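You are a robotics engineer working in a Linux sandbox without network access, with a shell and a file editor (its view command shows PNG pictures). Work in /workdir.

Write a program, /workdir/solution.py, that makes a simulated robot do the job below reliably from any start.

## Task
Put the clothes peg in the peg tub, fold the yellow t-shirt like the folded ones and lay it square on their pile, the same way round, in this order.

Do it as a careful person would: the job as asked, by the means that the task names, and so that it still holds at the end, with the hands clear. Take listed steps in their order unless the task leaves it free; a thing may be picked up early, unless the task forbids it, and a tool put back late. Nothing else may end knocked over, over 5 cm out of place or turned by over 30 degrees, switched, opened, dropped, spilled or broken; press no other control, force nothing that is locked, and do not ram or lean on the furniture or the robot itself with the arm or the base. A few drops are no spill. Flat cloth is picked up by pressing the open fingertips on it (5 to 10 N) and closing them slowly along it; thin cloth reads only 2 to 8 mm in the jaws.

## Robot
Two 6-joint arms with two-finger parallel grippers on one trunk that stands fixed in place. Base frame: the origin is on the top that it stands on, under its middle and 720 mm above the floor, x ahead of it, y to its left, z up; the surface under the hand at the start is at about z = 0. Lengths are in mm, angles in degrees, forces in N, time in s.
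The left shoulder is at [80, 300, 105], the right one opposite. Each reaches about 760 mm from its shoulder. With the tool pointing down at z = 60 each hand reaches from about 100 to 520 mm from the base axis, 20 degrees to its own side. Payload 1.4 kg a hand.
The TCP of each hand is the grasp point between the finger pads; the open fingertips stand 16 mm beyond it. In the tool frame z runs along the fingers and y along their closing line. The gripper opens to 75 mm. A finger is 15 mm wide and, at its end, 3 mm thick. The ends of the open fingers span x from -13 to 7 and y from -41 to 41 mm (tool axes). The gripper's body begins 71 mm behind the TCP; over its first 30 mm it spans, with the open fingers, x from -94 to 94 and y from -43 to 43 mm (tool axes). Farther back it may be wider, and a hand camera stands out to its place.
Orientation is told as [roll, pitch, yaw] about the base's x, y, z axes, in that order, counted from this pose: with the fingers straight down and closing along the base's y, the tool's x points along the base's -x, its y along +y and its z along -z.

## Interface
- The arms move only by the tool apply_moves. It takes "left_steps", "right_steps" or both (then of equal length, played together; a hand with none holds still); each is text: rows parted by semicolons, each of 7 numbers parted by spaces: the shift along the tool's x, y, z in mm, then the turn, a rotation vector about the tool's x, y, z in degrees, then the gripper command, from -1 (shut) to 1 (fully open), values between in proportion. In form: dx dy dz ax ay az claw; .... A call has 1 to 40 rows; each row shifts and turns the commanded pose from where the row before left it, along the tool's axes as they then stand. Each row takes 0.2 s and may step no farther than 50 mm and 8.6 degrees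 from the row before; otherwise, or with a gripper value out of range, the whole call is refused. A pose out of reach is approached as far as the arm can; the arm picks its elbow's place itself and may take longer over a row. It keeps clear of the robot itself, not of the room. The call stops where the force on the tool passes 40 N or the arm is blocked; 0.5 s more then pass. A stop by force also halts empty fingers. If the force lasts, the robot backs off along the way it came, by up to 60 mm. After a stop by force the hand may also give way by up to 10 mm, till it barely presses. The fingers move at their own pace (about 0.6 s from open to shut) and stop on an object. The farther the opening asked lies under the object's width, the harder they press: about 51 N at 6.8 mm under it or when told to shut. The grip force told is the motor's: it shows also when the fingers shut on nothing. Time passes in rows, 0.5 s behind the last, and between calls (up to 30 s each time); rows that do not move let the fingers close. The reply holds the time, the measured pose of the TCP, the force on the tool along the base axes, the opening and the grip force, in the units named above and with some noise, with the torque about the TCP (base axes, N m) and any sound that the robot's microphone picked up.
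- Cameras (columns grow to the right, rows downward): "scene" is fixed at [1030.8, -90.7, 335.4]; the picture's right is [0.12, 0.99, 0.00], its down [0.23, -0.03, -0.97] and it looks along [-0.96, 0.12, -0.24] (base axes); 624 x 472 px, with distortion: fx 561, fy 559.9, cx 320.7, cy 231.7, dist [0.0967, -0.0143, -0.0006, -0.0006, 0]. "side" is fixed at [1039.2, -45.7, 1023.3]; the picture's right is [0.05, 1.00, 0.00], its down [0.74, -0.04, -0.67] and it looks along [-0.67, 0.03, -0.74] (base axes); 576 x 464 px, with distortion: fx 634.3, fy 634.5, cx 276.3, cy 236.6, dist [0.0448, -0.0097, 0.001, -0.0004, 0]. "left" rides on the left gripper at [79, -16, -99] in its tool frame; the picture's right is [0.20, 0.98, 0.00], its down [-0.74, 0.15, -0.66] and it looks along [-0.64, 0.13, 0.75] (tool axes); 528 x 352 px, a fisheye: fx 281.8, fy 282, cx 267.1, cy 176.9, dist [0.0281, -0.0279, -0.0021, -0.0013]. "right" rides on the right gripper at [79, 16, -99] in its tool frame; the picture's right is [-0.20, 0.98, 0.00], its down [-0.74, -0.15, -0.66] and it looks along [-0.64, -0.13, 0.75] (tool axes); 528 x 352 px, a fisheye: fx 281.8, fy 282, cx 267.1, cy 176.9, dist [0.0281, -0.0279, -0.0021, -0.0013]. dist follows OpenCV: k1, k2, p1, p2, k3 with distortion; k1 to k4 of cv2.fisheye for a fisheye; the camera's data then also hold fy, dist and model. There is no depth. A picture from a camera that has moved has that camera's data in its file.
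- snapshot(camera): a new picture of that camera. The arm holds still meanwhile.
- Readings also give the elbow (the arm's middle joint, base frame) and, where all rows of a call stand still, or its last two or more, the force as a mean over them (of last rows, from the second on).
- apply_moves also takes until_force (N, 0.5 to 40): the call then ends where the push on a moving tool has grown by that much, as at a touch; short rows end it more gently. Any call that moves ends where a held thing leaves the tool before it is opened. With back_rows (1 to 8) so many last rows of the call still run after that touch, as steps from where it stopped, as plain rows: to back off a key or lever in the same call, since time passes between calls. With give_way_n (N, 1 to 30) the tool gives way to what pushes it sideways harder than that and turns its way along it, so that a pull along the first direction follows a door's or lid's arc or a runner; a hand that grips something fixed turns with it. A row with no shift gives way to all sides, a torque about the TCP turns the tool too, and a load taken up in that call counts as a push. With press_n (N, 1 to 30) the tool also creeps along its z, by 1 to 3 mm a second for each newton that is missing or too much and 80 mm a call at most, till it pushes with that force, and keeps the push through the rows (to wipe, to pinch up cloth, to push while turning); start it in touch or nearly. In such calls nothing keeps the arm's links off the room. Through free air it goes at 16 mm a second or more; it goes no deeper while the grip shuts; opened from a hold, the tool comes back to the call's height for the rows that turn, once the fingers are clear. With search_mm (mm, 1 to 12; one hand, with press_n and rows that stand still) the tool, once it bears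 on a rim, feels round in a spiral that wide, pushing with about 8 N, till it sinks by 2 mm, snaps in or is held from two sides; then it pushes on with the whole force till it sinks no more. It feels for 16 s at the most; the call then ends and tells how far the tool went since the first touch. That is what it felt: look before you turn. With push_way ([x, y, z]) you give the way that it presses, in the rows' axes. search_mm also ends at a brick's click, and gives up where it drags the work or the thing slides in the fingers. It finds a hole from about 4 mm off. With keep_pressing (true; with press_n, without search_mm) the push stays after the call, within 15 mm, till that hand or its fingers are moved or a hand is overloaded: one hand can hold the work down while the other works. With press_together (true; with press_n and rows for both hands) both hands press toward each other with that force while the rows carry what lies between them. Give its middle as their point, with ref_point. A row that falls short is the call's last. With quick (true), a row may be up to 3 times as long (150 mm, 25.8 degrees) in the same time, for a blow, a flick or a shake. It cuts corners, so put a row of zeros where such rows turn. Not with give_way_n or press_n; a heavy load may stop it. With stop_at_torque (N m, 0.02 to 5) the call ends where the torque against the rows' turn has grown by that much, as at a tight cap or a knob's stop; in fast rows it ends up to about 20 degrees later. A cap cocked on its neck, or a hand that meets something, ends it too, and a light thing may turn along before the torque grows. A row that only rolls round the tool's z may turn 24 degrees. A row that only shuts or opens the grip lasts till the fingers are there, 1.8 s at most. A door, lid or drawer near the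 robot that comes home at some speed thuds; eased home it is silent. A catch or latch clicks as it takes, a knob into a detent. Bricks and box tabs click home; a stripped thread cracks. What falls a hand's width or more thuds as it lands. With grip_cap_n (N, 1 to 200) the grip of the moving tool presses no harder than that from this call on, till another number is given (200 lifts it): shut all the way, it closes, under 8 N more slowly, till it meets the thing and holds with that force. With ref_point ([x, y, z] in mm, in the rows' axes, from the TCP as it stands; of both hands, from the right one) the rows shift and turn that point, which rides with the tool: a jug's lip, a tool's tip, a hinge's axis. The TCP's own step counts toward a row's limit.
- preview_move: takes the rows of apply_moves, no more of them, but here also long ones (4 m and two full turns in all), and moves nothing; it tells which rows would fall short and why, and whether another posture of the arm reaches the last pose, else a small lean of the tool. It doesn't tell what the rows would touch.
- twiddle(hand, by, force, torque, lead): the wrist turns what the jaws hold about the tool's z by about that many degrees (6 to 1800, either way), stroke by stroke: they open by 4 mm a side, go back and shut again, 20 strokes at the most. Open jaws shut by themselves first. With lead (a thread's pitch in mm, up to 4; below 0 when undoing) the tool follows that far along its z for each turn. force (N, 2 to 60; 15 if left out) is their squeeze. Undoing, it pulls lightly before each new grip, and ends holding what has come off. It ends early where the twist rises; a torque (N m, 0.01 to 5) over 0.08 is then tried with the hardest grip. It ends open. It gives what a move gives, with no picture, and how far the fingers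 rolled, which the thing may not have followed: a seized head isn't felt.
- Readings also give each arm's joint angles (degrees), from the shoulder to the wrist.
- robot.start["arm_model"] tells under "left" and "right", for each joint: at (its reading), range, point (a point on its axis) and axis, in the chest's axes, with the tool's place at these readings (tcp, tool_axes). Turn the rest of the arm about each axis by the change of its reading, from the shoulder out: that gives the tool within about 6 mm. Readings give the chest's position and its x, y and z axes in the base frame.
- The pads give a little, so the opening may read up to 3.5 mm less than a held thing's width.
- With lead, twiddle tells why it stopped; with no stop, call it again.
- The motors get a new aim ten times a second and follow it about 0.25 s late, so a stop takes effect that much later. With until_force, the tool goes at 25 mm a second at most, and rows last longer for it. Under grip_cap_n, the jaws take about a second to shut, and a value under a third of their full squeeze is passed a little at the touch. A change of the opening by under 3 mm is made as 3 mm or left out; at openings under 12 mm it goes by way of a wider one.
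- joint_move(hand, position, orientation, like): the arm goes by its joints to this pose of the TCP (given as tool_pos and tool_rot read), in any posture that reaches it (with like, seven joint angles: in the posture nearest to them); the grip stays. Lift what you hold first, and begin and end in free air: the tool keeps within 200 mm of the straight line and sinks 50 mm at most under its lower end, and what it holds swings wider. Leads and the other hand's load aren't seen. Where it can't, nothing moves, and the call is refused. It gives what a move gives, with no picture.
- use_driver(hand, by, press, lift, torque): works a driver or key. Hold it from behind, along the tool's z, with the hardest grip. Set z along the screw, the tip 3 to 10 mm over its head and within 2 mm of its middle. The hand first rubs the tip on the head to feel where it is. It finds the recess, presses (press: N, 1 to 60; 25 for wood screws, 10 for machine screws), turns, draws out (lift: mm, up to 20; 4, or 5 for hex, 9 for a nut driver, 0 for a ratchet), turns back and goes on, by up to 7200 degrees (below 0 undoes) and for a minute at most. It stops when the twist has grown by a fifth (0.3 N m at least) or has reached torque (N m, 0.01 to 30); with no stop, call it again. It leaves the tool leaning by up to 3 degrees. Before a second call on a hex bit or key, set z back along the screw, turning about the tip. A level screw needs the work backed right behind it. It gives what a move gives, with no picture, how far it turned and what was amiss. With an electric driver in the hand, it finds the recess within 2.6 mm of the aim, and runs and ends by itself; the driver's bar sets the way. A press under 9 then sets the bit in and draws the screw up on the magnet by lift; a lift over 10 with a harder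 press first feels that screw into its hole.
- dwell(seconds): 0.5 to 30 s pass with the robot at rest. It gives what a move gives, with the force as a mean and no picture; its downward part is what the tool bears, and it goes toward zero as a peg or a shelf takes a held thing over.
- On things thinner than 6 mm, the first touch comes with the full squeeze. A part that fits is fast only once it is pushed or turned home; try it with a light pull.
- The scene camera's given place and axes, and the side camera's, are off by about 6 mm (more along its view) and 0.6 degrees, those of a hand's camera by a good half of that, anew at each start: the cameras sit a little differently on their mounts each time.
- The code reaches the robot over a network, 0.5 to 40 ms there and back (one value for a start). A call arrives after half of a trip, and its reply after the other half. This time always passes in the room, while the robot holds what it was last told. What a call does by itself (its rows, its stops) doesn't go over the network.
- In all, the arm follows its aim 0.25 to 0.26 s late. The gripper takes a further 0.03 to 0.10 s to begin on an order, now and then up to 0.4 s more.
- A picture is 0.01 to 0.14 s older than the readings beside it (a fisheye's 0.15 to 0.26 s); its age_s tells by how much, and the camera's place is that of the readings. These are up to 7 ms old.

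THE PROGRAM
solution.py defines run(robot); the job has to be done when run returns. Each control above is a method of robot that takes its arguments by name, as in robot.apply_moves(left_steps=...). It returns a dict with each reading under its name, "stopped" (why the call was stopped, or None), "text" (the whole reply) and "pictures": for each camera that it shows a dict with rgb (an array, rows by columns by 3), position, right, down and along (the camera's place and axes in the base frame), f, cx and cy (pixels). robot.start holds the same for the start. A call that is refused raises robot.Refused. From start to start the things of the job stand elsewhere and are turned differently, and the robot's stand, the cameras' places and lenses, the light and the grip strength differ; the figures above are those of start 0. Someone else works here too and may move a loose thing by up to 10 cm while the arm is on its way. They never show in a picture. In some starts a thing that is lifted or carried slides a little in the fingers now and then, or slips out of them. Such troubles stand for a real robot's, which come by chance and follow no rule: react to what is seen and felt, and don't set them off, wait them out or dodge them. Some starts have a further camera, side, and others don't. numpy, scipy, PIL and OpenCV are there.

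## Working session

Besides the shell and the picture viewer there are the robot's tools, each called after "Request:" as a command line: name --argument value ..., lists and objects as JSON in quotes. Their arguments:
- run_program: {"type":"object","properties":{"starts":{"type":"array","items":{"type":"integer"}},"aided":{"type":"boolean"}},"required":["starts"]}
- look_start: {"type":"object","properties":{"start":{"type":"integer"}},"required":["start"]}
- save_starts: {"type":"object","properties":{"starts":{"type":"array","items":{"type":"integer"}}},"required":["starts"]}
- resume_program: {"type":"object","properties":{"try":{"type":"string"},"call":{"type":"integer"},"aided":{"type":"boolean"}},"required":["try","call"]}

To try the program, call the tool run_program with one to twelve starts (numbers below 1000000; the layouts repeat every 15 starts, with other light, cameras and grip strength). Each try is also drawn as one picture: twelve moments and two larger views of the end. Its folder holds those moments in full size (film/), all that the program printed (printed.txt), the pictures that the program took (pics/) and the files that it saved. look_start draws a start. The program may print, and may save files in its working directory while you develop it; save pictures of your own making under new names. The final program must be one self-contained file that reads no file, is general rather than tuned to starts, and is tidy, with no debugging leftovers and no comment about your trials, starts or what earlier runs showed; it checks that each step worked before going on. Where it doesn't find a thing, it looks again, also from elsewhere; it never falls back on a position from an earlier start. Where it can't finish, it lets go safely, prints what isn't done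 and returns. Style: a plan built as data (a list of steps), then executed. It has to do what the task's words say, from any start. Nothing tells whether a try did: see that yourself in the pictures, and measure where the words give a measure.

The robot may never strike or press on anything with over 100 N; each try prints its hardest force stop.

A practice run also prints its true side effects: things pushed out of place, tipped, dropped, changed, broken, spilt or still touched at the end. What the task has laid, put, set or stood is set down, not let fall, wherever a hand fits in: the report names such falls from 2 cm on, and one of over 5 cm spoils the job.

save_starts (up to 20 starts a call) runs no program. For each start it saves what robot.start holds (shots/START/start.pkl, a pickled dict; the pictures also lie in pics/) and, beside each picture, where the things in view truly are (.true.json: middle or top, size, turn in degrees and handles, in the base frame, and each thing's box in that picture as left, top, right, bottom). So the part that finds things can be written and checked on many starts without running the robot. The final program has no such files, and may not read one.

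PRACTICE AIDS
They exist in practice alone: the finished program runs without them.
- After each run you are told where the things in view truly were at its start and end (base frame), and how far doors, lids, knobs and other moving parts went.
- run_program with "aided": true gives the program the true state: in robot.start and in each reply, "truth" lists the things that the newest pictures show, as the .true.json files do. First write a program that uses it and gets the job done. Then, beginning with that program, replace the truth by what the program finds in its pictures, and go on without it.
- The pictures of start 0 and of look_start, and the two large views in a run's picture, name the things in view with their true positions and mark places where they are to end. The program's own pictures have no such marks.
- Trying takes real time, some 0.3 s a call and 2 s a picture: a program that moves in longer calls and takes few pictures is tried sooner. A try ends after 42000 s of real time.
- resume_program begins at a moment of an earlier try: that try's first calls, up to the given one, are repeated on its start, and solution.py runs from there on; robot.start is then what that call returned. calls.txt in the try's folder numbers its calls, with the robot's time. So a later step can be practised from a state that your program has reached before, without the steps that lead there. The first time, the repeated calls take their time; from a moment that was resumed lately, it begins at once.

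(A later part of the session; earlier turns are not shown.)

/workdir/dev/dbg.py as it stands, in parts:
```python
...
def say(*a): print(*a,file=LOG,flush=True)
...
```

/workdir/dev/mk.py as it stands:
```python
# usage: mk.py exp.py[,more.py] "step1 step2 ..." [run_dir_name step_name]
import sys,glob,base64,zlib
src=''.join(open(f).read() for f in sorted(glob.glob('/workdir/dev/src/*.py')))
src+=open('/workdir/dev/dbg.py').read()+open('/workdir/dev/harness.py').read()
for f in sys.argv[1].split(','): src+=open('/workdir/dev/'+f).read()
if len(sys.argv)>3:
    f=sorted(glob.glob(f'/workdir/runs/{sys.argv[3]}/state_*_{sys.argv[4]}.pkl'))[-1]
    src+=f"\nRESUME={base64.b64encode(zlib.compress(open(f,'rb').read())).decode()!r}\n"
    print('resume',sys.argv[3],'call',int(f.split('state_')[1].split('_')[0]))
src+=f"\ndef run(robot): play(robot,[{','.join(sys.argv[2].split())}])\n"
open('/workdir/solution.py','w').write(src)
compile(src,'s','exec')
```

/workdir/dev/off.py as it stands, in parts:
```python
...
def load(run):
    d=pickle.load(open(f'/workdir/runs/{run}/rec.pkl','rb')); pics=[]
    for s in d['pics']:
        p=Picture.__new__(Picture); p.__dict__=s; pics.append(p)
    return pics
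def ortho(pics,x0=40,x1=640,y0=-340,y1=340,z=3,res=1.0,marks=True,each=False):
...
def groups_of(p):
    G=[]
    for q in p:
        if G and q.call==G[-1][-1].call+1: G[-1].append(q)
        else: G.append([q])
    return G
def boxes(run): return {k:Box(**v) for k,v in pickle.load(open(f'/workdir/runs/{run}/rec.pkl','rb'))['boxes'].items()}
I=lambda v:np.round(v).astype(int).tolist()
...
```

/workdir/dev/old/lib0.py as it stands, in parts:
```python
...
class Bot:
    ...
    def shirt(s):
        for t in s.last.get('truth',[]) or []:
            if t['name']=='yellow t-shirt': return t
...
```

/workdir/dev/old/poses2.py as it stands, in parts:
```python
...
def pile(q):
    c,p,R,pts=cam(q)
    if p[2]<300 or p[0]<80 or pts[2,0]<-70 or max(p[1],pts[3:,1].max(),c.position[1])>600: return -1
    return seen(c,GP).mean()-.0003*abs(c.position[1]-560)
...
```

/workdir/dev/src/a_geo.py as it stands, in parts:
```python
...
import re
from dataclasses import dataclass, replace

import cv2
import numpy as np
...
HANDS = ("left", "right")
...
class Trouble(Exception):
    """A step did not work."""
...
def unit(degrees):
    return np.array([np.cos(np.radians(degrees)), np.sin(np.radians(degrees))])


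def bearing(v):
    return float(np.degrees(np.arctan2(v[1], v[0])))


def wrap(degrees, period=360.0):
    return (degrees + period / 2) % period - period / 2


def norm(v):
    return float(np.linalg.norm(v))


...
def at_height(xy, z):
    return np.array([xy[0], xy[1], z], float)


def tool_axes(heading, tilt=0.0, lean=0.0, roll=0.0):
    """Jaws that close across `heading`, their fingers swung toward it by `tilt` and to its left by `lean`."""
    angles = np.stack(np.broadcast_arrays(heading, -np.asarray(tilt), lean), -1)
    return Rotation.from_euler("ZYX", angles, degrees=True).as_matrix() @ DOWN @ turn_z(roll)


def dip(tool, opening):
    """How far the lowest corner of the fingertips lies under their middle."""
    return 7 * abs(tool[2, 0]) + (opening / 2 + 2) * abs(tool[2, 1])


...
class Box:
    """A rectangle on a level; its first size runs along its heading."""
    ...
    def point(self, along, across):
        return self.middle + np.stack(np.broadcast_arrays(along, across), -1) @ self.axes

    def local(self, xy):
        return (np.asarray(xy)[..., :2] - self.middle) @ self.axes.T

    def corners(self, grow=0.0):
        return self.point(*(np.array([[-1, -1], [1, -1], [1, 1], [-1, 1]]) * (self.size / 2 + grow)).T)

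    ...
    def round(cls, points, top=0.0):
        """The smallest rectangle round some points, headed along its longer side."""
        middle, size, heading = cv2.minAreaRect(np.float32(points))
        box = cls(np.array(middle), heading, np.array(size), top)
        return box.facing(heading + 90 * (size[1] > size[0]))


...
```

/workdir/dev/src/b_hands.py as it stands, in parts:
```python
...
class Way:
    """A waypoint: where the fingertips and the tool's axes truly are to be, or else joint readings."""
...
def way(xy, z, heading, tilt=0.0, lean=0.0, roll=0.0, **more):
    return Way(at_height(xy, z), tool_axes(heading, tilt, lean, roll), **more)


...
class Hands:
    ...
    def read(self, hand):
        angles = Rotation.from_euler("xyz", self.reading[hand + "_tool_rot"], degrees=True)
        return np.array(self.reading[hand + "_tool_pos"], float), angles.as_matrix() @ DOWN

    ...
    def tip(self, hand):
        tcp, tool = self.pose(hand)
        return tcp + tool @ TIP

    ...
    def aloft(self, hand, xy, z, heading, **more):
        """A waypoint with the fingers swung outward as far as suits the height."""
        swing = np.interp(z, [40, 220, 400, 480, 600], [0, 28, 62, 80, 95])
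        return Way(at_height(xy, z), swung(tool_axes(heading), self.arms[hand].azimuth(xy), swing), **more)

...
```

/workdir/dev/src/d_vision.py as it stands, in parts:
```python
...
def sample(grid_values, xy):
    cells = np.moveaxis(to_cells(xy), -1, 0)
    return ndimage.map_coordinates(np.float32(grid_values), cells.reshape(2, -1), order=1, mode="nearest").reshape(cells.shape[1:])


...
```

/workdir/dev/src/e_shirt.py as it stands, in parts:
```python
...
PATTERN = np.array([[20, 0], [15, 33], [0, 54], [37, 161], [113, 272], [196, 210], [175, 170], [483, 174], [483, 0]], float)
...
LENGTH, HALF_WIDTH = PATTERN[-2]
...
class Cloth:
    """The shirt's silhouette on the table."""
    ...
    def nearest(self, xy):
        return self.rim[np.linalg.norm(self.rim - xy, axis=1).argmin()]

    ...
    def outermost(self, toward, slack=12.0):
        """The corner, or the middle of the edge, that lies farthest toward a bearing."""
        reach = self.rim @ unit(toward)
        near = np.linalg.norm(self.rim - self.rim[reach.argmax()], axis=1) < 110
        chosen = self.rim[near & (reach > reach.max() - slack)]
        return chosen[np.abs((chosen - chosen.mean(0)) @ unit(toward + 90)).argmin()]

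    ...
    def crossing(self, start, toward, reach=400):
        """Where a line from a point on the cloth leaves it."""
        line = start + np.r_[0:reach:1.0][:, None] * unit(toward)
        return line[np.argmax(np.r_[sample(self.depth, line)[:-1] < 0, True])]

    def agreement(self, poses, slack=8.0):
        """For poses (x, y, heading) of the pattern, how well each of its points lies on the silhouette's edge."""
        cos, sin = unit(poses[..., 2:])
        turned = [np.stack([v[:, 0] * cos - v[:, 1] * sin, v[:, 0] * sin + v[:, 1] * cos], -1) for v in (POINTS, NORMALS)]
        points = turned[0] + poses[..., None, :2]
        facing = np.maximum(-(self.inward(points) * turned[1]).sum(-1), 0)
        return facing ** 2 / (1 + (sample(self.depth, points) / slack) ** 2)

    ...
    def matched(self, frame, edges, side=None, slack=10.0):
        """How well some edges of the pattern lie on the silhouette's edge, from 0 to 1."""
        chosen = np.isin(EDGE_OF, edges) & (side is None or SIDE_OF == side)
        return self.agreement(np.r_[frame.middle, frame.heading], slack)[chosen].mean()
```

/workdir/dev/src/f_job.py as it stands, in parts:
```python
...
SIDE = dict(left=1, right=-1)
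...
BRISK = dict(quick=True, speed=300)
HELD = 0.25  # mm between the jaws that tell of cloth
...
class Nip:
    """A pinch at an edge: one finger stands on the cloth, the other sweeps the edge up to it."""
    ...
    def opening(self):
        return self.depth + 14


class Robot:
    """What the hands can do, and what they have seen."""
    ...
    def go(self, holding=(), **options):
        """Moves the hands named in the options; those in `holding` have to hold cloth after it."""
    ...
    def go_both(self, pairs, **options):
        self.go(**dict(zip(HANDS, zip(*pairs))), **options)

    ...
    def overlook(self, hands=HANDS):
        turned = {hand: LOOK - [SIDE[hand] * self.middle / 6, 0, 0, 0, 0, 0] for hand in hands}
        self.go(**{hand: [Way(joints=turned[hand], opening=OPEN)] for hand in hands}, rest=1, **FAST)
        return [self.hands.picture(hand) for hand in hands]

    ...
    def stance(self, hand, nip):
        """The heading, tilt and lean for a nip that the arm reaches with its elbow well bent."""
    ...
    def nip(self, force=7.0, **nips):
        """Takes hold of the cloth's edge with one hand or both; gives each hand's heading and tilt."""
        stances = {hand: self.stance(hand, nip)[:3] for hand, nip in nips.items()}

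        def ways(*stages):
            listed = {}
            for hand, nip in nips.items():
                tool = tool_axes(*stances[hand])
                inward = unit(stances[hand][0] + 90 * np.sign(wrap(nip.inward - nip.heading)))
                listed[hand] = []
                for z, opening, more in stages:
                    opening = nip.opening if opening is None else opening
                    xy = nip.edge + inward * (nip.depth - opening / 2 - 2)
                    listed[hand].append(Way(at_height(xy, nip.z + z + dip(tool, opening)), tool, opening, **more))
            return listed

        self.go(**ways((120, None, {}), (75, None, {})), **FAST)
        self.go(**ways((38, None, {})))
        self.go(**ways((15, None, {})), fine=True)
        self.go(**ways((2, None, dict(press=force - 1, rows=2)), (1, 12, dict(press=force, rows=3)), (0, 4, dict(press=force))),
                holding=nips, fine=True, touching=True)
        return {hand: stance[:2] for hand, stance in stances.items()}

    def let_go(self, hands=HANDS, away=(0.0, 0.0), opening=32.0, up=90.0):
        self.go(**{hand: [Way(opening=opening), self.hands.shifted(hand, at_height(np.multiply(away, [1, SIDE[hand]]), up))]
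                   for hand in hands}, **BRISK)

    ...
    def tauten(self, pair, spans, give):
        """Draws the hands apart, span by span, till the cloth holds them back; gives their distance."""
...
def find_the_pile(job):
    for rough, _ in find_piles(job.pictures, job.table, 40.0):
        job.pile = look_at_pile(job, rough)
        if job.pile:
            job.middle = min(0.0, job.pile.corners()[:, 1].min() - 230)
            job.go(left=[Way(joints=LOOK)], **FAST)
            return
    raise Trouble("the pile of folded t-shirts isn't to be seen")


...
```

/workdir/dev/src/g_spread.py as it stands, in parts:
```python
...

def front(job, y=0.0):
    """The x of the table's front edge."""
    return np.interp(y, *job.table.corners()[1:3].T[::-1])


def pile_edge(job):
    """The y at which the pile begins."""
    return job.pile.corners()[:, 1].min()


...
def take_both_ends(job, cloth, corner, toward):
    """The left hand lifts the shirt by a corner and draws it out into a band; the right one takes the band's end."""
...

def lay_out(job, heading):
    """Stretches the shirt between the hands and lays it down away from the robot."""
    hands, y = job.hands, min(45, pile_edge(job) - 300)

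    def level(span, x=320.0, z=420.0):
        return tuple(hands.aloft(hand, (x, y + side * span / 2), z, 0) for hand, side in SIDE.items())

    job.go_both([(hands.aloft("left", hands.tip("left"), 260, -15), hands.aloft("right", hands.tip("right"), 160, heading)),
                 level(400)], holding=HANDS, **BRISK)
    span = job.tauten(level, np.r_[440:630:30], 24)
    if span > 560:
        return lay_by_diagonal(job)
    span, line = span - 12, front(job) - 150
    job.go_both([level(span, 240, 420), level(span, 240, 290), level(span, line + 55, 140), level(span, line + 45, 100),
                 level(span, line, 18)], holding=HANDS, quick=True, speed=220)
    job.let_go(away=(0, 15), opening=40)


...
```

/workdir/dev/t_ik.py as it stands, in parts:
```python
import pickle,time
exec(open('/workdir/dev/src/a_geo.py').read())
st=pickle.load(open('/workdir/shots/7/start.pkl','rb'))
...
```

```bash
cd /workdir; python3 - <<'E'
import glob,cv2,numpy as np
exec(open('/workdir/dev/off.py').read())
F=sorted(glob.glob('runs/034_start12/pics/*side.png'))[1:]
print(F)
ims=[cv2.resize(cv2.imread(f),(350,280),interpolation=cv2.INTER_AREA) for f in F[-8:]]
while len(ims)%4: ims.append(ims[0]*0)
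top=np.vstack([np.hstack(ims[i:i+4]) for i in range(0,len(ims),4)])
p=load('039_start47'); G=[q for q in p if q.hand=='left'][8:10]
B=boxes('039_start47'); pile=B['pile']; print(pile)
c=pile.middle
o=[ortho([q],c[0]-175,c[0]+175,c[1]-175,c[1]+175,z=pile.top,res=.75,marks=False) for q in G]
l=cv2.imread(sorted(glob.glob('runs/034_start12/pics/*left.png'))[-1]); l=cv2.resize(l,(700,467))[:,117:117+466]
bot=np.hstack(o+[l]); bot=cv2.resize(bot,(1400,467))
cv2.imwrite('view/a.png',np.vstack([top,bot]))
E
```

```text
['runs/034_start12/pics/190_side.png', 'runs/034_start12/pics/193_side.png', 'runs/034_start12/pics/195_side.png', 'runs/034_start12/pics/200_side.png']
Box(middle=array([238.49195862, 529.03900146]), heading=-22.036224365234375, size=array([224.80667114, 210.28451538]), top=np.float64(55.0))
```

View /workdir/view/a.png

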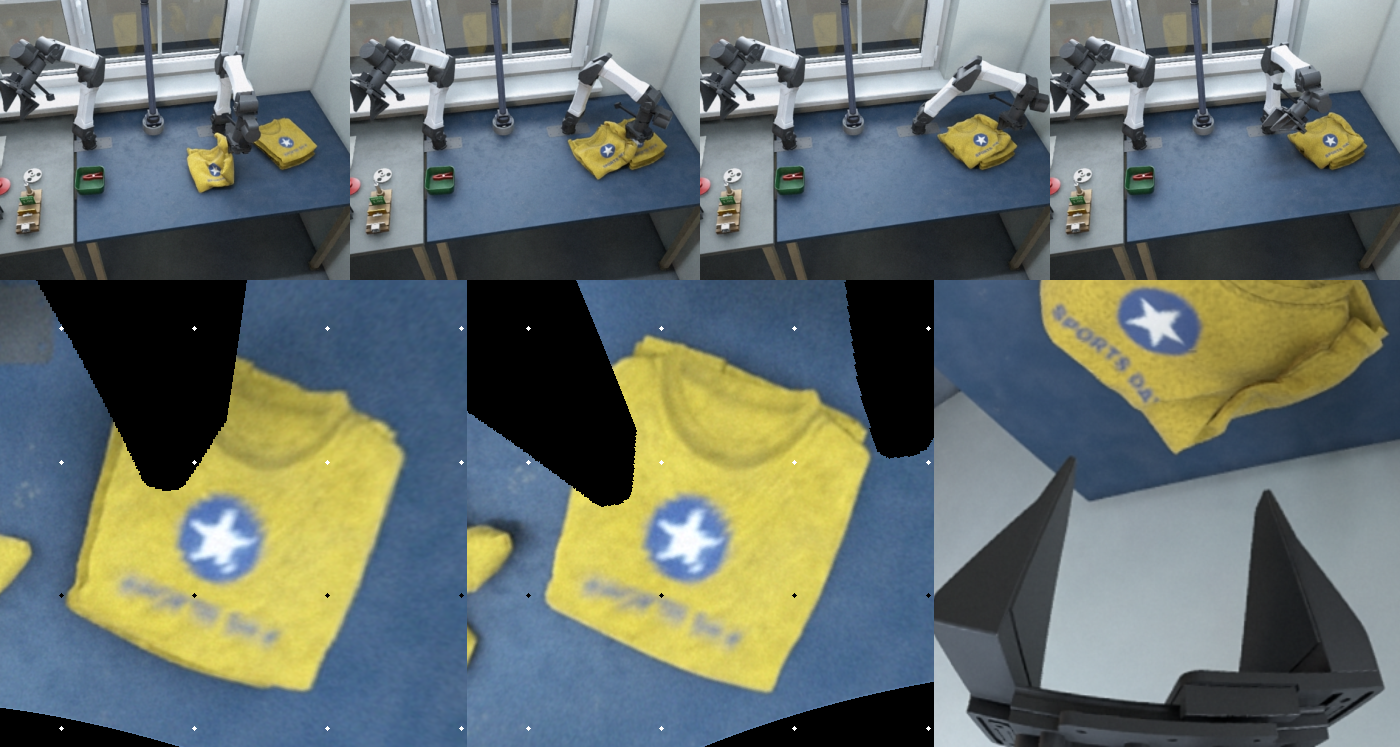

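```bash
cd /workdir; cp dev/src/g_spread.py dev/old/g_spread1.py; python3 - <<'E'
import re
p='dev/src/g_spread.py'; s=open(p).read()
s=s[:s.index('def lay_out(')]+'''def draw_on(job, y, spans, give, length, far=None, headings=(95.0, 128.0), clear=140.0):
    """Stretches the shirt between the hands beyond the table's front edge, then draws it on toward the robot.

    Its lower end, `length` under the hands, comes to lie at x = `far`, or else as near as the hands can bring it."""
    hands, start = job.hands, min(555, front(job) + 20)

    def pair(x, z, span, heading=headings[0]):
        return tuple(hands.aloft(hand, (x, y + side * span / 2), z, -side * heading) for hand, side in SIDE.items())

    job.go_both([pair(400, 320, spans[0] - 30), pair(start, length + 55, spans[0] - 20)], holding=HANDS, **BRISK)
    span = job.tauten(lambda span: pair(start, length + 55, span), spans, give) - give / 3
    base = hands.arms["left"].base
    end = max(base[0] + np.sqrt(max(clear ** 2 - (base[1] - abs(y) - span / 2) ** 2, 0)), COLLAR_X + LENGTH - length)
    far = far or end + length
    end = max(end, far - length)
    xs = np.linspace(start - 100, end, 5)
    path = [(start, start + length - far - 25), *zip(xs, np.maximum(xs + length - far, 14)), (end, 14)]
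    job.go_both([pair(x, z, span, np.interp(x, [end + 85, start], headings[::-1])) for x, z in path],
                holding=HANDS, quick=True, speed=220)
    job.let_go(away=(-5, 5), opening=36)


def clear_line(job):
    """The y of a line along which the whole shirt passes between the tub and the pile."""
    return min(45, pile_edge(job) - 300)


def lay_by_ends(job, cloth, corner):
    hands = job.hands
    heading = take_both_ends(job, cloth, corner, -115)
    job.go_both([(hands.aloft("left", hands.tip("left"), 260, -15), hands.aloft("right", hands.tip("right"), 160, heading))], **BRISK)
    draw_on(job, clear_line(job), np.r_[450:630:30], 26, 370, front(job) - 70, (0, 0), 160)


def take_up(job, edges, inwards):
    """Lifts the shirt by two places; gives the spans to which the hands may have to stretch it."""
    hands = job.hands
    stances = job.nip(**{hand: Nip(edge, inward, wrap(inward, 180) - SIDE[hand] * 90)
                         for hand, edge, inward in zip(HANDS, edges, inwards)})
    job.go(**{hand: [hands.aloft(hand, hands.tip(hand), 110, stances[hand][0])] for hand in HANDS}, **BRISK)
    return norm(hands.tip("left") - hands.tip("right")) + np.r_[10:130:15]


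def lay_by_hem(job, cloth, hem):
    """Taken up by the corners of its hem, the shirt is laid with its shoulders at the far side."""
    edges, inwards = [], []
    for side in (1, -1):
        facing = np.sign(unit(hem.heading)[0])
        edge, slant = hem.point(0, facing * side * hem.size[1] / 2), 45
        if edge[0] > front(job, edge[1]) - 20:
            edge, slant = cloth.nearest(edge + 25 * unit(hem.heading)), 75
        edges.append(edge)
        inwards.append(hem.heading - facing * side * slant)
    draw_on(job, clear_line(job), take_up(job, edges, inwards), 15, LENGTH - 22, front(job) - 70, clear=165)


def lay_by_shoulders(job, cloth, frame, out=175.0):
    """Taken up beside the shoulder seams, the shirt is laid with its collar toward the robot."""
    down, facing = np.interp(out, PATTERN[2:5, 1], PATTERN[2:5, 0]), np.sign(unit(frame.heading)[0])
    edges = [cloth.nearest(frame.point(down, facing * side * out)) for side in (1, -1)]
    spans = take_up(job, edges, [frame.heading - facing * side * 28 for side in (1, -1)])
    draw_on(job, job.middle, spans, 15, LENGTH - down - 22)


def lies_flat(job, cloth, frame):
    """Whether the shirt lies spread on its chest, straight before the robot."""
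    return (cloth.face > 0 and abs(frame.heading) < 8 and abs(frame.middle[1] - job.middle) < 40
            and all(cloth.matched(frame, edges, side, 14) > least
                    for edges, least in ((["shoulder"], 0.55), (["side"], 0.45), (["cuff", "sleeve"], 0.35)) for side in (1, -1)))


def spread_shirt(job):
    """Each lay frees the end of the shirt by which the next one takes it: first the hem, then the shoulders."""
    last = None
    for attempt in range(14):
        cloth = job.cloth()
        frame, fit = cloth.lie()
        if last == "shoulders" and lies_flat(job, cloth, frame):
            job.shirt = frame
            return
        hem, ahead = cloth.hem(), unit(frame.heading)[0]
        shoulders = fit > 0.3 and all(cloth.matched(frame, ["shoulder"], side, 14) > 0.45 for side in (1, -1))
        mirrored = shoulders and cloth.face * ahead < 0 and (cloth.face < 0 or last == "hem")
        try:
            if hem and last != "hem" and not mirrored:
                last = "hem"
                lay_by_hem(job, cloth, hem)
            elif shoulders and abs(ahead) > 0.5 and last != "shoulders" and not mirrored:
                last = "shoulders"
                lay_by_shoulders(job, cloth, frame)
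            else:
                last = "ends"
                sleeve = cloth.nearest(frame.point(*PATTERN[4] * [1, cloth.face]))
                lay_by_ends(job, cloth, sleeve if shoulders else cloth.outermost(-90 - 47 * attempt, 1))
        except Trouble as trouble:
            last = None
            job.recover(trouble)
    raise Trouble("the t-shirt couldn't be spread out")
'''
s=s.replace('def front(job','COLLAR_X = 60.0  # the collar\'s top lies no nearer to the robot\n\n\ndef front(job',1)
open(p,'w').write(s)

p='dev/src/e_shirt.py'; s=open(p).read()
s=s.replace('''    def agreement(''','''    def hem(self):
        """A straight edge as long as the hem, with square corners: a frame at its middle, headed into the cloth."""
        found = []
        for first, second in permutations(self.tips(), 2):
            width = norm(second - first)
            hem = Box((first + second) / 2, bearing(second - first) - 90, np.array([0, width]))
            edge = np.r_[hem.point(0, np.linspace(-0.5, 0.5, 12) * width), hem.point(np.r_[20:90:15], width / 2),
                         hem.point(np.r_[20:90:15], -width / 2)]
            off = np.abs(sample(self.depth, edge)).mean()
            if 280 < width < 385 and off < 14 and sample(self.depth, hem.point(50, 0)) > 25 and abs(unit(hem.heading)[0]) > 0.5:
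                found.append((off, hem))
        return min(found, key=lambda item: item[0])[1] if found else None

    def agreement(''',1)
open(p,'w').write(s)

p='dev/src/a_geo.py'; s=open(p).read()
s=s.replace('from dataclasses import dataclass, replace\n','from dataclasses import dataclass, replace\nfrom itertools import permutations\n')
open(p,'w').write(s)

p='dev/src/f_job.py'; s=open(p).read()
a=s.index('        self.go(**ways((15, None, {})), fine=True)'); b=s.index('    def let_go')
s=s[:a]+'''        for z in -1, -4, -7:
            self.go(**ways((15, None, {})), fine=True)
            self.go(**ways((z + 2, None, dict(press=force - 1, rows=2)), (z, 12, dict(press=force, rows=3)),
                           (z - 1, 4, dict(press=force))), fine=True, touching=True)
            nips = {hand: nip for hand, nip in nips.items() if self.hands.opening(hand) < HELD}
            if not nips:
                return {hand: stance[:2] for hand, stance in stances.items()}
            self.go(**ways((30, 4, {}), (30, None, dict(rows=2))))
        raise Trouble(f"the {min(nips)} hand caught no cloth")

'''+s[b:]
s=s.replace("job.pile.corners()[:, 1].min() - 230)","job.pile.corners()[:, 1].min() - 210)")
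open(p,'w').write(s)
E
cat > dev/src/h_fold.py <<'E'


# ---------------------------------------------------------------- folding

CREASE = 102.0  # from the shirt's middle line to the creases along it
HALF = 240.0  # from the collar's top to the crease across it


def on_table(job, down):
    """As far down the shirt as asked, or else as far as it lies on the table."""
    frame = job.shirt
    return min(down, (front(job, frame.middle[1]) - 20 - frame.middle[0]) / unit(frame.heading)[0])


def fold_inward(job, hand, edge, slant, under):
    """Takes an edge over the crease on a hand's side, and wipes it off flat on a thickness of cloth."""
    hands, frame, side = job.hands, job.shirt, SIDE[hand]
    heading, tilt = job.nip(**{hand: Nip(edge, frame.heading - side * (90 + slant), frame.heading - side * slant)})[hand]
    down, out = frame.local(hands.tip(hand)) * [1, side]
    radius, mirrored = out - CREASE, 2 * frame.heading - heading

    def at(angle, z, beyond=0.0, **more):
        share = angle / 180
        xy = frame.point(down, side * (CREASE + radius * unit(angle)[0] + 6 * share)) + beyond * unit(mirrored - side * 90)
        tool = tool_axes(heading + (mirrored - heading) * share, tilt, side * 22 * share)
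        return Way(at_height(xy, z + under * share + dip(tool, 8)), tool, **more)

    arc = [at(angle, 8 + share * radius) for angle, share in ((45, 0.55), (90, 0.8), (135, 0.55))]
    job.go(**{hand: [*arc, at(180, 12)]}, holding=[hand], quick=True, speed=160)
    job.go(**{hand: [at(180, 7), at(180, 7, 4, opening=14), at(180, 9, 40), at(180, 70, 55)]}, fine=True, speed=150)


def fold_side(job, hand):
    frame = job.shirt
    edge = job.cloth().crossing(frame.point(on_table(job, LENGTH - 35), 0), frame.heading + SIDE[hand] * 90)
    fold_inward(job, hand, edge, 0, 5)


def fold_sleeve(job, hand):
    edge = job.cloth().nearest(job.shirt.point(*PATTERN[4:6].mean(0) * [1, SIDE[hand]]))
    fold_inward(job, hand, edge, 25, 9)


def fold_sides(job):
    for hand in HANDS:
        fold_side(job, hand)
        fold_sleeve(job, hand)


def fold_in_half(job):
    """Both hands take the hem over to the collar."""
    hands, frame, cloth = job.hands, job.shirt, job.cloth(z=8)
    down = on_table(job, LENGTH - 30)
    job.nip(**{hand: Nip(cloth.crossing(frame.point(down, 0), frame.heading + side * 90), frame.heading - side * 90,
                         frame.heading, 33, 9) for hand, side in SIDE.items()})
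    tips = np.array([frame.local(hands.tip(hand)) for hand in HANDS])
    radius, half = tips[:, 0].mean() - HALF, np.ptp(tips[:, 1]) / 2 + 5

    def pair(angle, z, lean, roll, tilt=0.0, wider=0.0, beyond=0.0):
        along = HALF + radius * unit(angle)[0] + 14 * angle / 180 - beyond
        middle = tips[:, 1].mean() * (1 - angle / 180)
        return tuple(way(frame.point(along, middle + side * (half + wider)), z, frame.heading, tilt, -side * lean, side * roll)
                     for side in (1, -1))

    arc = [pair(angle, 18 + share * radius, *turned) for angle, share, *turned in (
        (15, 0.15, 25, 10, 25), (50, 0.62, 42, 50, 25), (95, 0.85, 42, 95, 15), (130, 0.62, 40, 122, 5), (160, 0.26, 38, 143))]
    job.go_both([*arc, pair(180, 24, 36, 152)], holding=HANDS, quick=True, speed=170)
    job.go_both([(Way(opening=20),) * 2, pair(180, 30, 34, 150, 0, 30), pair(180, 70, 30, 140, 0, 45),
                 pair(180, 150, 15, 110, 10, 60, -40)], speed=200)
E
cat > dev/x1.py <<'E'

SNAP=('draw_on','fold_in_half')
_lie=Cloth.lie; NL=[0]; MAXL=7
def lie(c):
    f,sc=_lie(c); NL[0]+=1; h=c.hem()
    m=[c.matched(f,e,sd,14) for e in (('shoulder',),('side',),('cuff','sleeve')) for sd in (1,-1)]
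    say('fit',I(f.middle),round(f.heading),round(sc,2),'face',c.face,np.round(m,1),'hem',h and (I(h.middle),round(h.heading),round(h.size[1])))
    if NL[0]>MAXL: raise SystemError('enough')
    return f,sc
Cloth.lie=lie
_rec=Robot.recover
def recover(job,t): say('RECOVER',t); _rec(job,t)
Robot.recover=recover
def look(job): job.overlook()
E
cat > dev/t_hem.py <<'E'
exec(open('/workdir/dev/off.py').read())
run=sys.argv[1]
for s in sys.argv[2:]:
    d=f'{run}_start{s}'; B=boxes(d); out=[]
    for g in [g for g in groups_of(load(d))[8:] if len(g)==2 and {p.hand for p in g}=={'left','right'}]:
        try: h=Cloth(g,B['table'],B['pile']).hem()
        except Trouble: continue
        out.append(h and (I(h.middle),round(h.heading),round(h.size[1])))
    print(s,out)
E
python3 dev/t_hem.py 039 45 46 47 48 50 52 54 55 58 59
```

```text
45 [None, ([199, 32], -5, 329), ([485, 61], -167, 326), ([482, 54], -168, 327), ([482, 54], -168, 327), ([482, 53], -168, 329)]
46 [None, ([393, 48], -182, 348), None]
47 [None, ([216, 7], 5, 335), ([487, 72], -165, 343), ([489, 72], -166, 342), ([488, 72], -165, 347), ([488, 71], -166, 344)]
48 [None, ([211, 30], -3, 336), ([481, 88], -162, 349), ([480, 88], -162, 349), None, ([214, 25], -1, 326)]
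50 [None, ([207, 62], -6, 334), None, None, None, None, None]
52 [None, None, None, ([491, -46], -180, 348)]
54 [None, ([210, 27], -1, 322), ([480, 74], -166, 339), ([476, 75], -166, 341), ([478, 75], -166, 341), None]
55 [None, ([371, 24], -181, 364)]
58 [None, ([196, 20], 1, 328), ([459, 32], -172, 340), ([460, 33], -171, 338), ([460, 33], -171, 338), None]
59 [None, None, None, ([294, -236], -218, 282), ([289, -244], -218, 298), ([287, -246], -218, 304), ([287, -248], -217, 307)]
```

```bash
cd /workdir; python3 dev/mk.py x1.py "look_round find_the_pile put_peg_in_tub make_room spread_shirt fold_sides fold_in_half look"
```

```text
(no output)
```

Request:
run_program --starts '[60,61,62,64,66,67,69,70,72,74]' --aided true

```text
start 60: the program ran to its end; ended at 246 s after 185 calls; force stops 0; side effects: none; picture: runs/040_start60/film.png
truly, at the start (base frame, mm): clothes peg middle [438.0, -93.0, 9.0], turned 17.0 degrees; tub top [285.0, -222.0, 4.0], turned 76.0 degrees; yellow t-shirt middle [300.0, 235.0, 26.0], its own corners (two of the hem, then the upper outer ends) [[351.0, 266.0, 6.0], [332.0, 216.0, 2.0], [285.0, 267.0, 1.0], [324.0, 91.0, 7.0]], the middle of its top edge [266.0, 191.0, 2.0], 21% lying open; peg tub middle [285.0, -222.0, 25.0], turned 76.0 degrees; price sign middle [363.0, -535.0, 48.0], turned 90.0 degrees; coin plate middle [415.0, -535.0, 38.0], turned 90.0 degrees; parts block middle [383.0, -535.0, 24.0], turned 90.0 degrees; centre rod middle [310.0, -535.0, 70.0], turned 90.0 degrees; chute plate middle [475.0, -535.0, 35.0], turned 90.0 degrees; dosing wheel middle [213.0, -535.0, 21.0], turned 90.0 degrees; folded yellow t-shirt middle [216.0, 572.0, 31.0], turned 102.0 degrees; folded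 yellow t-shirt middle [222.0, 584.0, 52.0], turned 101.0 degrees; folded yellow t-shirt middle [220.0, 579.0, 10.0], turned 99.0 degrees; coin box middle [392.0, -661.0, 51.0], turned 105.0 degrees; domed lid middle [248.0, -665.0, 24.0], turned 90.0 degrees
truly, at the end (base frame, mm): clothes peg middle [467.0, -287.0, 13.0], turned 0.0 degrees; tub top [470.0, -286.0, 4.0], turned 90.0 degrees; yellow t-shirt middle [314.0, 199.0, 25.0], its own corners (two of the hem, then the upper outer ends) [[339.0, 117.0, 2.0], [251.0, 150.0, 2.0], [370.0, 186.0, 50.0], [288.0, 214.0, 6.0]], the middle of its top edge [406.0, 232.0, 1.0], 25% lying open; peg tub middle [470.0, -286.0, 25.0], turned 90.0 degrees; centre rod middle [310.0, -535.0, 70.0], turned 90.0 degrees; price sign middle [363.0, -535.0, 48.0], turned 90.0 degrees
truly, parts that move: window handle turns from 0 (shut) to 90 (open) degrees: 0 at the start, 0 to 0 on the way, 0 at the end
Trying again: the t-shirt isn't to be seen.
Trying again: the left hand caught no cloth.
Trying again: the left hand caught no cloth.
Trying again: the t-shirt isn't to be seen.
Trying again: the t-shirt isn't to be seen.

start 61: the program ran to its end; ended at 287 s after 229 calls; force stops 0; side effects: none; picture: runs/040_start61/film.png
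truly, at the start (base frame, mm): clothes peg middle [396.0, -100.0, 9.0], turned 107.0 degrees; tub top [283.0, -115.0, 4.0], turned -83.0 degrees; yellow t-shirt middle [275.0, 207.0, 26.0], its own corners (two of the hem, then the upper outer ends) [[329.0, 232.0, 6.0], [304.0, 184.0, 2.0], [264.0, 240.0, 1.0], [281.0, 61.0, 7.0]], the middle of its top edge [236.0, 167.0, 2.0], 20% lying open; peg tub middle [283.0, -115.0, 25.0], turned -83.0 degrees; folded yellow t-shirt middle [253.0, 509.0, 31.0], turned 116.0 degrees; folded yellow t-shirt middle [256.0, 515.0, 52.0], turned 115.0 degrees; folded yellow t-shirt middle [255.0, 517.0, 10.0], turned 113.0 degrees; chute plate middle [425.0, -585.0, 35.0], turned 90.0 degrees; coin plate middle [365.0, -585.0, 38.0], turned 90.0 degrees; price sign middle [313.0, -585.0, 48.0], turned 90.0 degrees; parts block middle [333.0, -585.0, 24.0], turned 90.0 degrees; centre rod middle [260.0, -585.0, 70.0], turned 90.0 degrees; dosing wheel middle [163.0, -585.0, 21.0], turned 90.0 degrees; coin box middle [342.0, -711.0, 51.0], turned 105.0 degrees
truly, at the end (base frame, mm): clothes peg middle [427.0, -334.0, 13.0], turned 5.0 degrees; yellow t-shirt middle [252.0, 34.0, 11.0], its own corners (two of the hem, then the upper outer ends) [[416.0, -121.0, 2.0], [355.0, 185.0, 2.0], [296.0, 209.0, 18.0], [247.0, -213.0, 16.0]], the middle of its top edge [271.0, 47.0, 8.0], 49% lying open; peg tub middle [423.0, -337.0, 25.0], turned -90.0 degrees; folded yellow t-shirt middle [256.0, 515.0, 52.0], turned 115.0 degrees; folded yellow t-shirt middle [253.0, 509.0, 31.0], turned 116.0 degrees
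Trying again: the t-shirt isn't to be seen.
Trying again: a move was cut short (out of reach).

start 62: the program ran to its end; ended at 235 s after 184 calls; force stops 0; side effects: none; picture: runs/040_start62/film.png
truly, at the start (base frame, mm): clothes peg middle [441.0, -139.0, 9.0], turned -84.0 degrees; tub top [193.0, -6.0, 4.0], turned 173.0 degrees; yellow t-shirt middle [290.0, 246.0, 26.0], its own corners (two of the hem, then the upper outer ends) [[342.0, 276.0, 6.0], [322.0, 226.0, 2.0], [276.0, 278.0, 1.0], [310.0, 102.0, 7.0]], the middle of its top edge [255.0, 203.0, 2.0], 20% lying open; price sign middle [363.0, -535.0, 48.0], turned 90.0 degrees; coin plate middle [415.0, -535.0, 38.0], turned 90.0 degrees; parts block middle [383.0, -535.0, 24.0], turned 90.0 degrees; chute plate middle [475.0, -535.0, 35.0], turned 90.0 degrees; centre rod middle [310.0, -535.0, 70.0], turned 90.0 degrees; folded yellow t-shirt middle [237.0, 533.0, 52.0], turned 70.0 degrees; folded yellow t-shirt middle [232.0, 532.0, 31.0], turned 71.0 degrees; folded yellow t-shirt middle [239.0, 534.0, 10.0], turned 68.0 degrees; dosing wheel middle [213.0, -535.0, 21.0], turned 90.0 degrees; peg tub middle [193.0, -6.0, 25.0], turned 173.0 degrees; coin box middle [392.0, -661.0, 51.0], turned 105.0 degrees; domed lid middle [248.0, -665.0, 24.0], turned 90.0 degrees
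truly, at the end (base frame, mm): clothes peg middle [474.0, -288.0, 13.0], turned -90.0 degrees; tub top [473.0, -286.0, 4.0], turned -179.0 degrees; yellow t-shirt middle [306.0, 197.0, 28.0], its own corners (two of the hem, then the upper outer ends) [[330.0, 64.0, 23.0], [248.0, 238.0, 6.0], [245.0, 264.0, 1.0], [311.0, 46.0, 1.0]], the middle of its top edge [312.0, 227.0, 5.0], 16% lying open; peg tub middle [473.0, -286.0, 25.0], turned -179.0 degrees; centre rod middle [310.0, -535.0, 70.0], turned 90.0 degrees; price sign middle [363.0, -535.0, 48.0], turned 90.0 degrees
truly, parts that move: window handle turns from 0 (shut) to 90 (open) degrees: 0 at the start, 0 to 0 on the way, 0 at the end
Trying again: the t-shirt isn't to be seen.
Trying again: the left hand caught no cloth.
Trying again: the left hand caught no cloth.
Trying again: the left hand caught no cloth.
Trying again: the t-shirt isn't to be seen.

start 64: the program ran to its end; ended at 225 s after 181 calls; force stops 0; side effects: none; picture: runs/040_start64/film.png
truly, at the start (base frame, mm): clothes peg middle [330.0, -42.0, 9.0], turned 71.0 degrees; tub top [459.0, -180.0, 4.0], turned 176.0 degrees; yellow t-shirt middle [303.0, 218.0, 26.0], its own corners (two of the hem, then the upper outer ends) [[353.0, 251.0, 6.0], [335.0, 200.0, 2.0], [287.0, 249.0, 1.0], [331.0, 75.0, 7.0]], the middle of its top edge [270.0, 173.0, 2.0], 20% lying open; peg tub middle [459.0, -180.0, 25.0], turned 176.0 degrees; price sign middle [363.0, -535.0, 48.0], turned 90.0 degrees; coin plate middle [415.0, -535.0, 38.0], turned 90.0 degrees; parts block middle [383.0, -535.0, 24.0], turned 90.0 degrees; chute plate middle [475.0, -535.0, 35.0], turned 90.0 degrees; centre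 rod middle [310.0, -535.0, 70.0], turned 90.0 degrees; dosing wheel middle [213.0, -535.0, 21.0], turned 90.0 degrees; folded yellow t-shirt middle [244.0, 624.0, 52.0], turned 60.0 degrees; folded yellow t-shirt middle [238.0, 619.0, 31.0], turned 61.0 degrees; coin box middle [392.0, -661.0, 51.0], turned 105.0 degrees; folded yellow t-shirt middle [246.0, 622.0, 10.0], turned 58.0 degrees; domed lid middle [248.0, -665.0, 24.0], turned 90.0 degrees
truly, at the end (base frame, mm): clothes peg middle [475.0, -293.0, 13.0], turned 2.0 degrees; tub top [477.0, -294.0, 4.0], turned -179.0 degrees; yellow t-shirt middle [319.0, 206.0, 28.0], its own corners (two of the hem, then the upper outer ends) [[360.0, 211.0, 1.0], [367.0, 154.0, 1.0], [389.0, 190.0, 1.0], [292.0, 114.0, 3.0]], the middle of its top edge [320.0, 250.0, 26.0], 19% lying open; peg tub middle [477.0, -294.0, 25.0], turned -179.0 degrees; centre rod middle [310.0, -535.0, 70.0], turned 90.0 degrees; price sign middle [363.0, -535.0, 48.0], turned 90.0 degrees
truly, parts that move: window handle turns from 0 (shut) to 90 (open) degrees: 0 at the start, 0 to 0 on the way, 0 at the end
Trying again: the left hand holds no cloth.
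Trying again: the t-shirt isn't to be seen.
Trying again: the left hand caught no cloth.
Trying again: the left hand caught no cloth.
Trying again: the left hand caught no cloth.
Trying again: the t-shirt isn't to be seen.

start 66: the program ran to its end; ended at 223 s after 184 calls; force stops 2, the hardest at 147 N; side effects: none; picture: runs/040_start66/film.png
truly, at the start (base frame, mm): clothes peg middle [397.0, -127.0, 9.0], turned 177.0 degrees; tub top [140.0, -86.0, 4.0], turned 65.0 degrees; yellow t-shirt middle [302.0, 233.0, 26.0], its own corners (two of the hem, then the upper outer ends) [[361.0, 239.0, 6.0], [322.0, 202.0, 2.0], [302.0, 268.0, 1.0], [260.0, 93.0, 7.0]], the middle of its top edge [252.0, 208.0, 2.0], 20% lying open; price sign middle [363.0, -535.0, 48.0], turned 90.0 degrees; coin plate middle [415.0, -535.0, 38.0], turned 90.0 degrees; folded yellow t-shirt middle [315.0, 529.0, 52.0], turned 81.0 degrees; folded yellow t-shirt middle [311.0, 531.0, 31.0], turned 82.0 degrees; parts block middle [383.0, -535.0, 24.0], turned 90.0 degrees; centre rod middle [310.0, -535.0, 70.0], turned 90.0 degrees; chute plate middle [475.0, -535.0, 35.0], turned 90.0 degrees; folded yellow t-shirt middle [317.0, 538.0, 10.0], turned 80.0 degrees; dosing wheel middle [213.0, -535.0, 21.0], turned 90.0 degrees; peg tub middle [140.0, -86.0, 25.0], turned 65.0 degrees; coin box middle [392.0, -661.0, 51.0], turned 105.0 degrees; domed lid middle [248.0, -665.0, 24.0], turned 90.0 degrees
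truly, at the end (base frame, mm): clothes peg middle [341.0, -347.0, 20.0], turned 126.0 degrees; tub top [349.0, -347.0, 12.0], turned 58.0 degrees; yellow t-shirt middle [287.0, -4.0, 5.0], its own corners (two of the hem, then the upper outer ends) [[555.0, 123.0, -20.0], [487.0, -206.0, 2.0], [185.0, -225.0, 20.0], [228.0, 238.0, 1.0]], the middle of its top edge [106.0, 9.0, 3.0], 85% lying open; peg tub middle [349.0, -344.0, 33.0], turned 58.0 degrees; folded yellow t-shirt middle [315.0, 529.0, 52.0], turned 81.0 degrees; centre rod middle [310.0, -535.0, 70.0], turned 90.0 degrees; price sign middle [363.0, -535.0, 48.0], turned 90.0 degrees; folded yellow t-shirt middle [311.0, 531.0, 31.0], turned 82.0 degrees
truly, parts that move: window handle turns from 0 (shut) to 90 (open) degrees: 0 at the start, 0 to 0 on the way, 0 at the end
Trying again: the t-shirt isn't to be seen.
Trying again: a move was cut short (stopped in row 5 (right hand): the force on the tool passed its limit at 106 N (the readings are from after the stop); the commanded pose is now the measured one).
Trying again: a move was cut short (stopped in row 5 (right hand): the force on the tool passed its limit at 147 N (the readings are from after the stop); the commanded pose is now the measured one).

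start 67: the program ran to its end; ended at 271 s after 217 calls; force stops 0; side effects: none; picture: runs/040_start67/film.png
truly, at the start (base frame, mm): clothes peg middle [348.0, -465.0, 9.0], turned -73.0 degrees; tub top [266.0, -316.0, 4.0], turned 75.0 degrees; yellow t-shirt middle [206.0, -28.0, 26.0], its own corners (two of the hem, then the upper outer ends) [[264.0, -13.0, 6.0], [231.0, -56.0, 2.0], [201.0, 6.0, 1.0], [188.0, -173.0, 7.0]], the middle of its top edge [161.0, -61.0, 2.0], 20% lying open; folded yellow t-shirt middle [285.0, 341.0, 52.0], turned 65.0 degrees; folded yellow t-shirt middle [280.0, 337.0, 31.0], turned 66.0 degrees; folded yellow t-shirt middle [287.0, 339.0, 10.0], turned 64.0 degrees; centre rod middle [260.0, -785.0, 70.0], turned 90.0 degrees; dosing wheel middle [163.0, -785.0, 21.0], turned 90.0 degrees; price sign middle [313.0, -785.0, 48.0], turned 90.0 degrees; parts block middle [333.0, -785.0, 24.0], turned 90.0 degrees; coin plate middle [365.0, -785.0, 38.0], turned 90.0 degrees; chute plate middle [425.0, -785.0, 35.0], turned 90.0 degrees; domed lid middle [198.0, -915.0, 24.0], turned 90.0 degrees; peg tub middle [266.0, -316.0, 25.0], turned 75.0 degrees; coin box middle [342.0, -911.0, 51.0], turned 105.0 degrees
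truly, at the end (base frame, mm): clothes peg middle [416.0, -546.0, 13.0], turned 4.0 degrees; tub top [418.0, -543.0, 4.0], turned 89.0 degrees; yellow t-shirt middle [297.0, 157.0, 28.0], its own corners (two of the hem, then the upper outer ends) [[290.0, 187.0, 71.0], [383.0, 194.0, 2.0], [282.0, 31.0, 5.0], [348.0, 209.0, 52.0]], the middle of its top edge [304.0, 221.0, 8.0], 20% lying open; folded yellow t-shirt middle [281.0, 354.0, 52.0], turned 68.0 degrees; folded yellow t-shirt middle [277.0, 348.0, 31.0], turned 68.0 degrees; folded yellow t-shirt middle [285.0, 346.0, 10.0], turned 65.0 degrees
truly, parts that move: window handle turns from 0 (shut) to 90 (open) degrees: 0 at the start, 0 to 0 on the way, 0 at the end
Trying again: the t-shirt isn't to be seen.
Trying again: the t-shirt isn't to be seen.
Trying again: the left hand caught no cloth.
Trying again: the t-shirt isn't to be seen.

start 69: the program ran to its end; ended at 223 s after 179 calls; force stops 0; side effects: none; picture: runs/040_start69/film.png
truly, at the start (base frame, mm): clothes peg middle [426.0, -77.0, 9.0], turned 175.0 degrees; tub top [290.0, -122.0, 4.0], turned 69.0 degrees; yellow t-shirt middle [203.0, 168.0, 26.0], its own corners (two of the hem, then the upper outer ends) [[249.0, 207.0, 6.0], [238.0, 154.0, 2.0], [184.0, 197.0, 1.0], [248.0, 29.0, 7.0]], the middle of its top edge [176.0, 120.0, 2.0], 20% lying open; peg tub middle [290.0, -122.0, 25.0], turned 69.0 degrees; price sign middle [363.0, -535.0, 48.0], turned 90.0 degrees; coin plate middle [415.0, -535.0, 38.0], turned 90.0 degrees; parts block middle [383.0, -535.0, 24.0], turned 90.0 degrees; chute plate middle [475.0, -535.0, 35.0], turned 90.0 degrees; centre rod middle [310.0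, -535.0, 70.0], turned 90.0 degrees; dosing wheel middle [213.0, -535.0, 21.0], turned 90.0 degrees; folded yellow t-shirt middle [295.0, 644.0, 31.0], turned 75.0 degrees; folded yellow t-shirt middle [301.0, 643.0, 52.0], turned 73.0 degrees; folded yellow t-shirt middle [302.0, 647.0, 10.0], turned 72.0 degrees; coin box middle [392.0, -661.0, 51.0], turned 105.0 degrees; domed lid middle [248.0, -665.0, 24.0], turned 90.0 degrees
truly, at the end (base frame, mm): clothes peg middle [468.0, -286.0, 13.0], turned -92.0 degrees; tub top [469.0, -292.0, 4.0], turned 90.0 degrees; yellow t-shirt middle [454.0, -142.0, 16.0], its own corners (two of the hem, then the upper outer ends) [[377.0, -189.0, 10.0], [398.0, -162.0, 84.0], [362.0, -171.0, 1.0], [549.0, -24.0, -72.0]], the middle of its top edge [548.0, -129.0, -37.0], 19% lying open; peg tub middle [469.0, -292.0, 25.0], turned 90.0 degrees; centre rod middle [310.0, -535.0, 70.0], turned 90.0 degrees; price sign middle [363.0, -535.0, 48.0], turned 90.0 degrees
truly, parts that move: window handle turns from 0 (shut) to 90 (open) degrees: 0 at the start, 0 to 0 on the way, 0 at the end
Trying again: the t-shirt isn't to be seen.
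Trying again: the t-shirt isn't to be seen.
Trying again: the left hand caught no cloth.
Trying again: the left hand holds no cloth.
Trying again: the right hand caught no cloth.

start 70: the program ran to its end; ended at 243 s after 194 calls; force stops 0; side effects: none; picture: runs/040_start70/film.png
truly, at the start (base frame, mm): clothes peg middle [374.0, -14.0, 9.0], turned 114.0 degrees; tub top [228.0, -201.0, 4.0], turned 34.0 degrees; yellow t-shirt middle [216.0, 217.0, 26.0], its own corners (two of the hem, then the upper outer ends) [[264.0, 251.0, 6.0], [249.0, 200.0, 2.0], [199.0, 247.0, 1.0], [250.0, 75.0, 7.0]], the middle of its top edge [185.0, 170.0, 2.0], 20% lying open; peg tub middle [228.0, -201.0, 25.0], turned 34.0 degrees; chute plate middle [375.0, -535.0, 35.0], turned 90.0 degrees; coin plate middle [315.0, -535.0, 38.0], turned 90.0 degrees; parts block middle [283.0, -535.0, 24.0], turned 90.0 degrees; price sign middle [263.0, -535.0, 48.0], turned 90.0 degrees; centre rod middle [210.0, -535.0, 70.0], turned 90.0 degrees; dosing wheel middle [113.0, -535.0, 21.0], turned 90.0 degrees; coin box middle [292.0, -661.0, 51.0], turned 105.0 degrees; folded yellow t-shirt middle [173.0, 626.0, 31.0], turned 88.0 degrees; folded yellow t-shirt middle [177.0, 630.0, 52.0], turned 87.0 degrees; folded yellow t-shirt middle [179.0, 634.0, 10.0], turned 86.0 degrees
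truly, at the end (base frame, mm): clothes peg middle [378.0, -299.0, 13.0], turned -3.0 degrees; tub top [377.0, -297.0, 4.0], turned -1.0 degrees; yellow t-shirt middle [359.0, 172.0, 26.0], its own corners (two of the hem, then the upper outer ends) [[301.0, -48.0, 15.0], [320.0, 120.0, 10.0], [314.0, 221.0, 39.0], [437.0, 184.0, 3.0]], the middle of its top edge [381.0, 228.0, 42.0], 28% lying open; peg tub middle [377.0, -297.0, 25.0], turned -1.0 degrees; price sign middle [263.0, -535.0, 48.0], turned 90.0 degrees; coin plate middle [315.0, -535.0, 38.0], turned 90.0 degrees; chute plate middle [375.0, -535.0, 35.0], turned 90.0 degrees
Trying again: the t-shirt isn't to be seen.
Trying again: the left hand caught no cloth.
Trying again: the t-shirt isn't to be seen.
Trying again: a move was cut short (stopped in row 3 (right hand): the held thing left the tool; the commanded pose is now the measured one).

start 72: the program ran to its end; ended at 268 s after 214 calls; force stops 0; side effects: none; picture: runs/040_start72/film.png
truly, at the start (base frame, mm): clothes peg middle [420.0, -144.0, 9.0], turned -140.0 degrees; tub top [239.0, -137.0, 4.0], turned 77.0 degrees; yellow t-shirt middle [257.0, 174.0, 26.0], its own corners (two of the hem, then the upper outer ends) [[303.0, 212.0, 6.0], [292.0, 160.0, 2.0], [238.0, 203.0, 1.0], [302.0, 35.0, 7.0]], the middle of its top edge [230.0, 126.0, 2.0], 20% lying open; peg tub middle [239.0, -137.0, 25.0], turned 77.0 degrees; price sign middle [363.0, -535.0, 48.0], turned 90.0 degrees; coin plate middle [415.0, -535.0, 38.0], turned 90.0 degrees; parts block middle [383.0, -535.0, 24.0], turned 90.0 degrees; centre rod middle [310.0, -535.0, 70.0], turned 90.0 degrees; chute plate middle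 [475.0, -535.0, 35.0], turned 90.0 degrees; dosing wheel middle [213.0, -535.0, 21.0], turned 90.0 degrees; folded yellow t-shirt middle [204.0, 546.0, 31.0], turned 112.0 degrees; folded yellow t-shirt middle [208.0, 552.0, 52.0], turned 111.0 degrees; folded yellow t-shirt middle [207.0, 551.0, 10.0], turned 109.0 degrees; coin box middle [392.0, -661.0, 51.0], turned 105.0 degrees; domed lid middle [248.0, -665.0, 24.0], turned 90.0 degrees
truly, at the end (base frame, mm): clothes peg middle [478.0, -304.0, 13.0], turned -93.0 degrees; tub top [479.0, -300.0, 4.0], turned 89.0 degrees; yellow t-shirt middle [311.0, 45.0, 4.0], its own corners (two of the hem, then the upper outer ends) [[505.0, -191.0, 2.0], [560.0, 130.0, -44.0], [275.0, 182.0, 1.0], [126.0, -156.0, 16.0]], the middle of its top edge [138.0, 126.0, 26.0], 83% lying open; peg tub middle [479.0, -300.0, 25.0], turned 89.0 degrees; centre rod middle [310.0, -535.0, 70.0], turned 90.0 degrees
truly, parts that move: window handle turns from 0 (shut) to 90 (open) degrees: 0 at the start, 0 to 0 on the way, 0 at the end
Trying again: a move was cut short (stopped in row 9 (left hand): the held thing left the tool; the commanded pose is now the measured one).
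Trying again: the t-shirt isn't to be seen.

start 74: the program ran to its end; ended at 208 s after 179 calls; force stops 0; side effects: none; picture: runs/040_start74/film.png
truly, at the start (base frame, mm): clothes peg middle [390.0, -262.0, 9.0], turned -143.0 degrees; tub top [250.0, -352.0, 4.0], turned -83.0 degrees; yellow t-shirt middle [203.0, -73.0, 26.0], its own corners (two of the hem, then the upper outer ends) [[261.0, -60.0, 6.0], [227.0, -102.0, 2.0], [199.0, -39.0, 1.0], [180.0, -218.0, 7.0]], the middle of its top edge [157.0, -105.0, 2.0], 20% lying open; folded yellow t-shirt middle [323.0, 239.0, 52.0], turned 94.0 degrees; folded yellow t-shirt middle [316.0, 229.0, 31.0], turned 96.0 degrees; folded yellow t-shirt middle [320.0, 238.0, 10.0], turned 93.0 degrees; peg tub middle [250.0, -352.0, 25.0], turned -83.0 degrees
truly, at the end (base frame, mm): clothes peg middle [428.0, -532.0, 13.0], turned 178.0 degrees; tub top [424.0, -533.0, 4.0], turned -89.0 degrees; yellow t-shirt middle [182.0, -178.0, 11.0], its own corners (two of the hem, then the upper outer ends) [[300.0, -212.0, 9.0], [195.0, -460.0, 8.0], [301.0, -298.0, 1.0], [172.0, 102.0, 7.0]], the middle of its top edge [229.0, -33.0, 2.0], 43% lying open; folded yellow t-shirt middle [323.0, 239.0, 52.0], turned 94.0 degrees; folded yellow t-shirt middle [316.0, 229.0, 31.0], turned 96.0 degrees; folded yellow t-shirt middle [320.0, 238.0, 10.0], turned 93.0 degrees; peg tub middle [424.0, -533.0, 25.0], turned -89.0 degrees
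Trying again: a move was cut short (stopped in row 3 (left hand): the held thing left the tool; the commanded pose is now the measured one).
Trying again: a move was cut short (out of reach).
Trying again: a move was cut short (out of reach).
Trying again: a move was cut short (out of reach).
Trying again: a move was cut short (out of reach).
```

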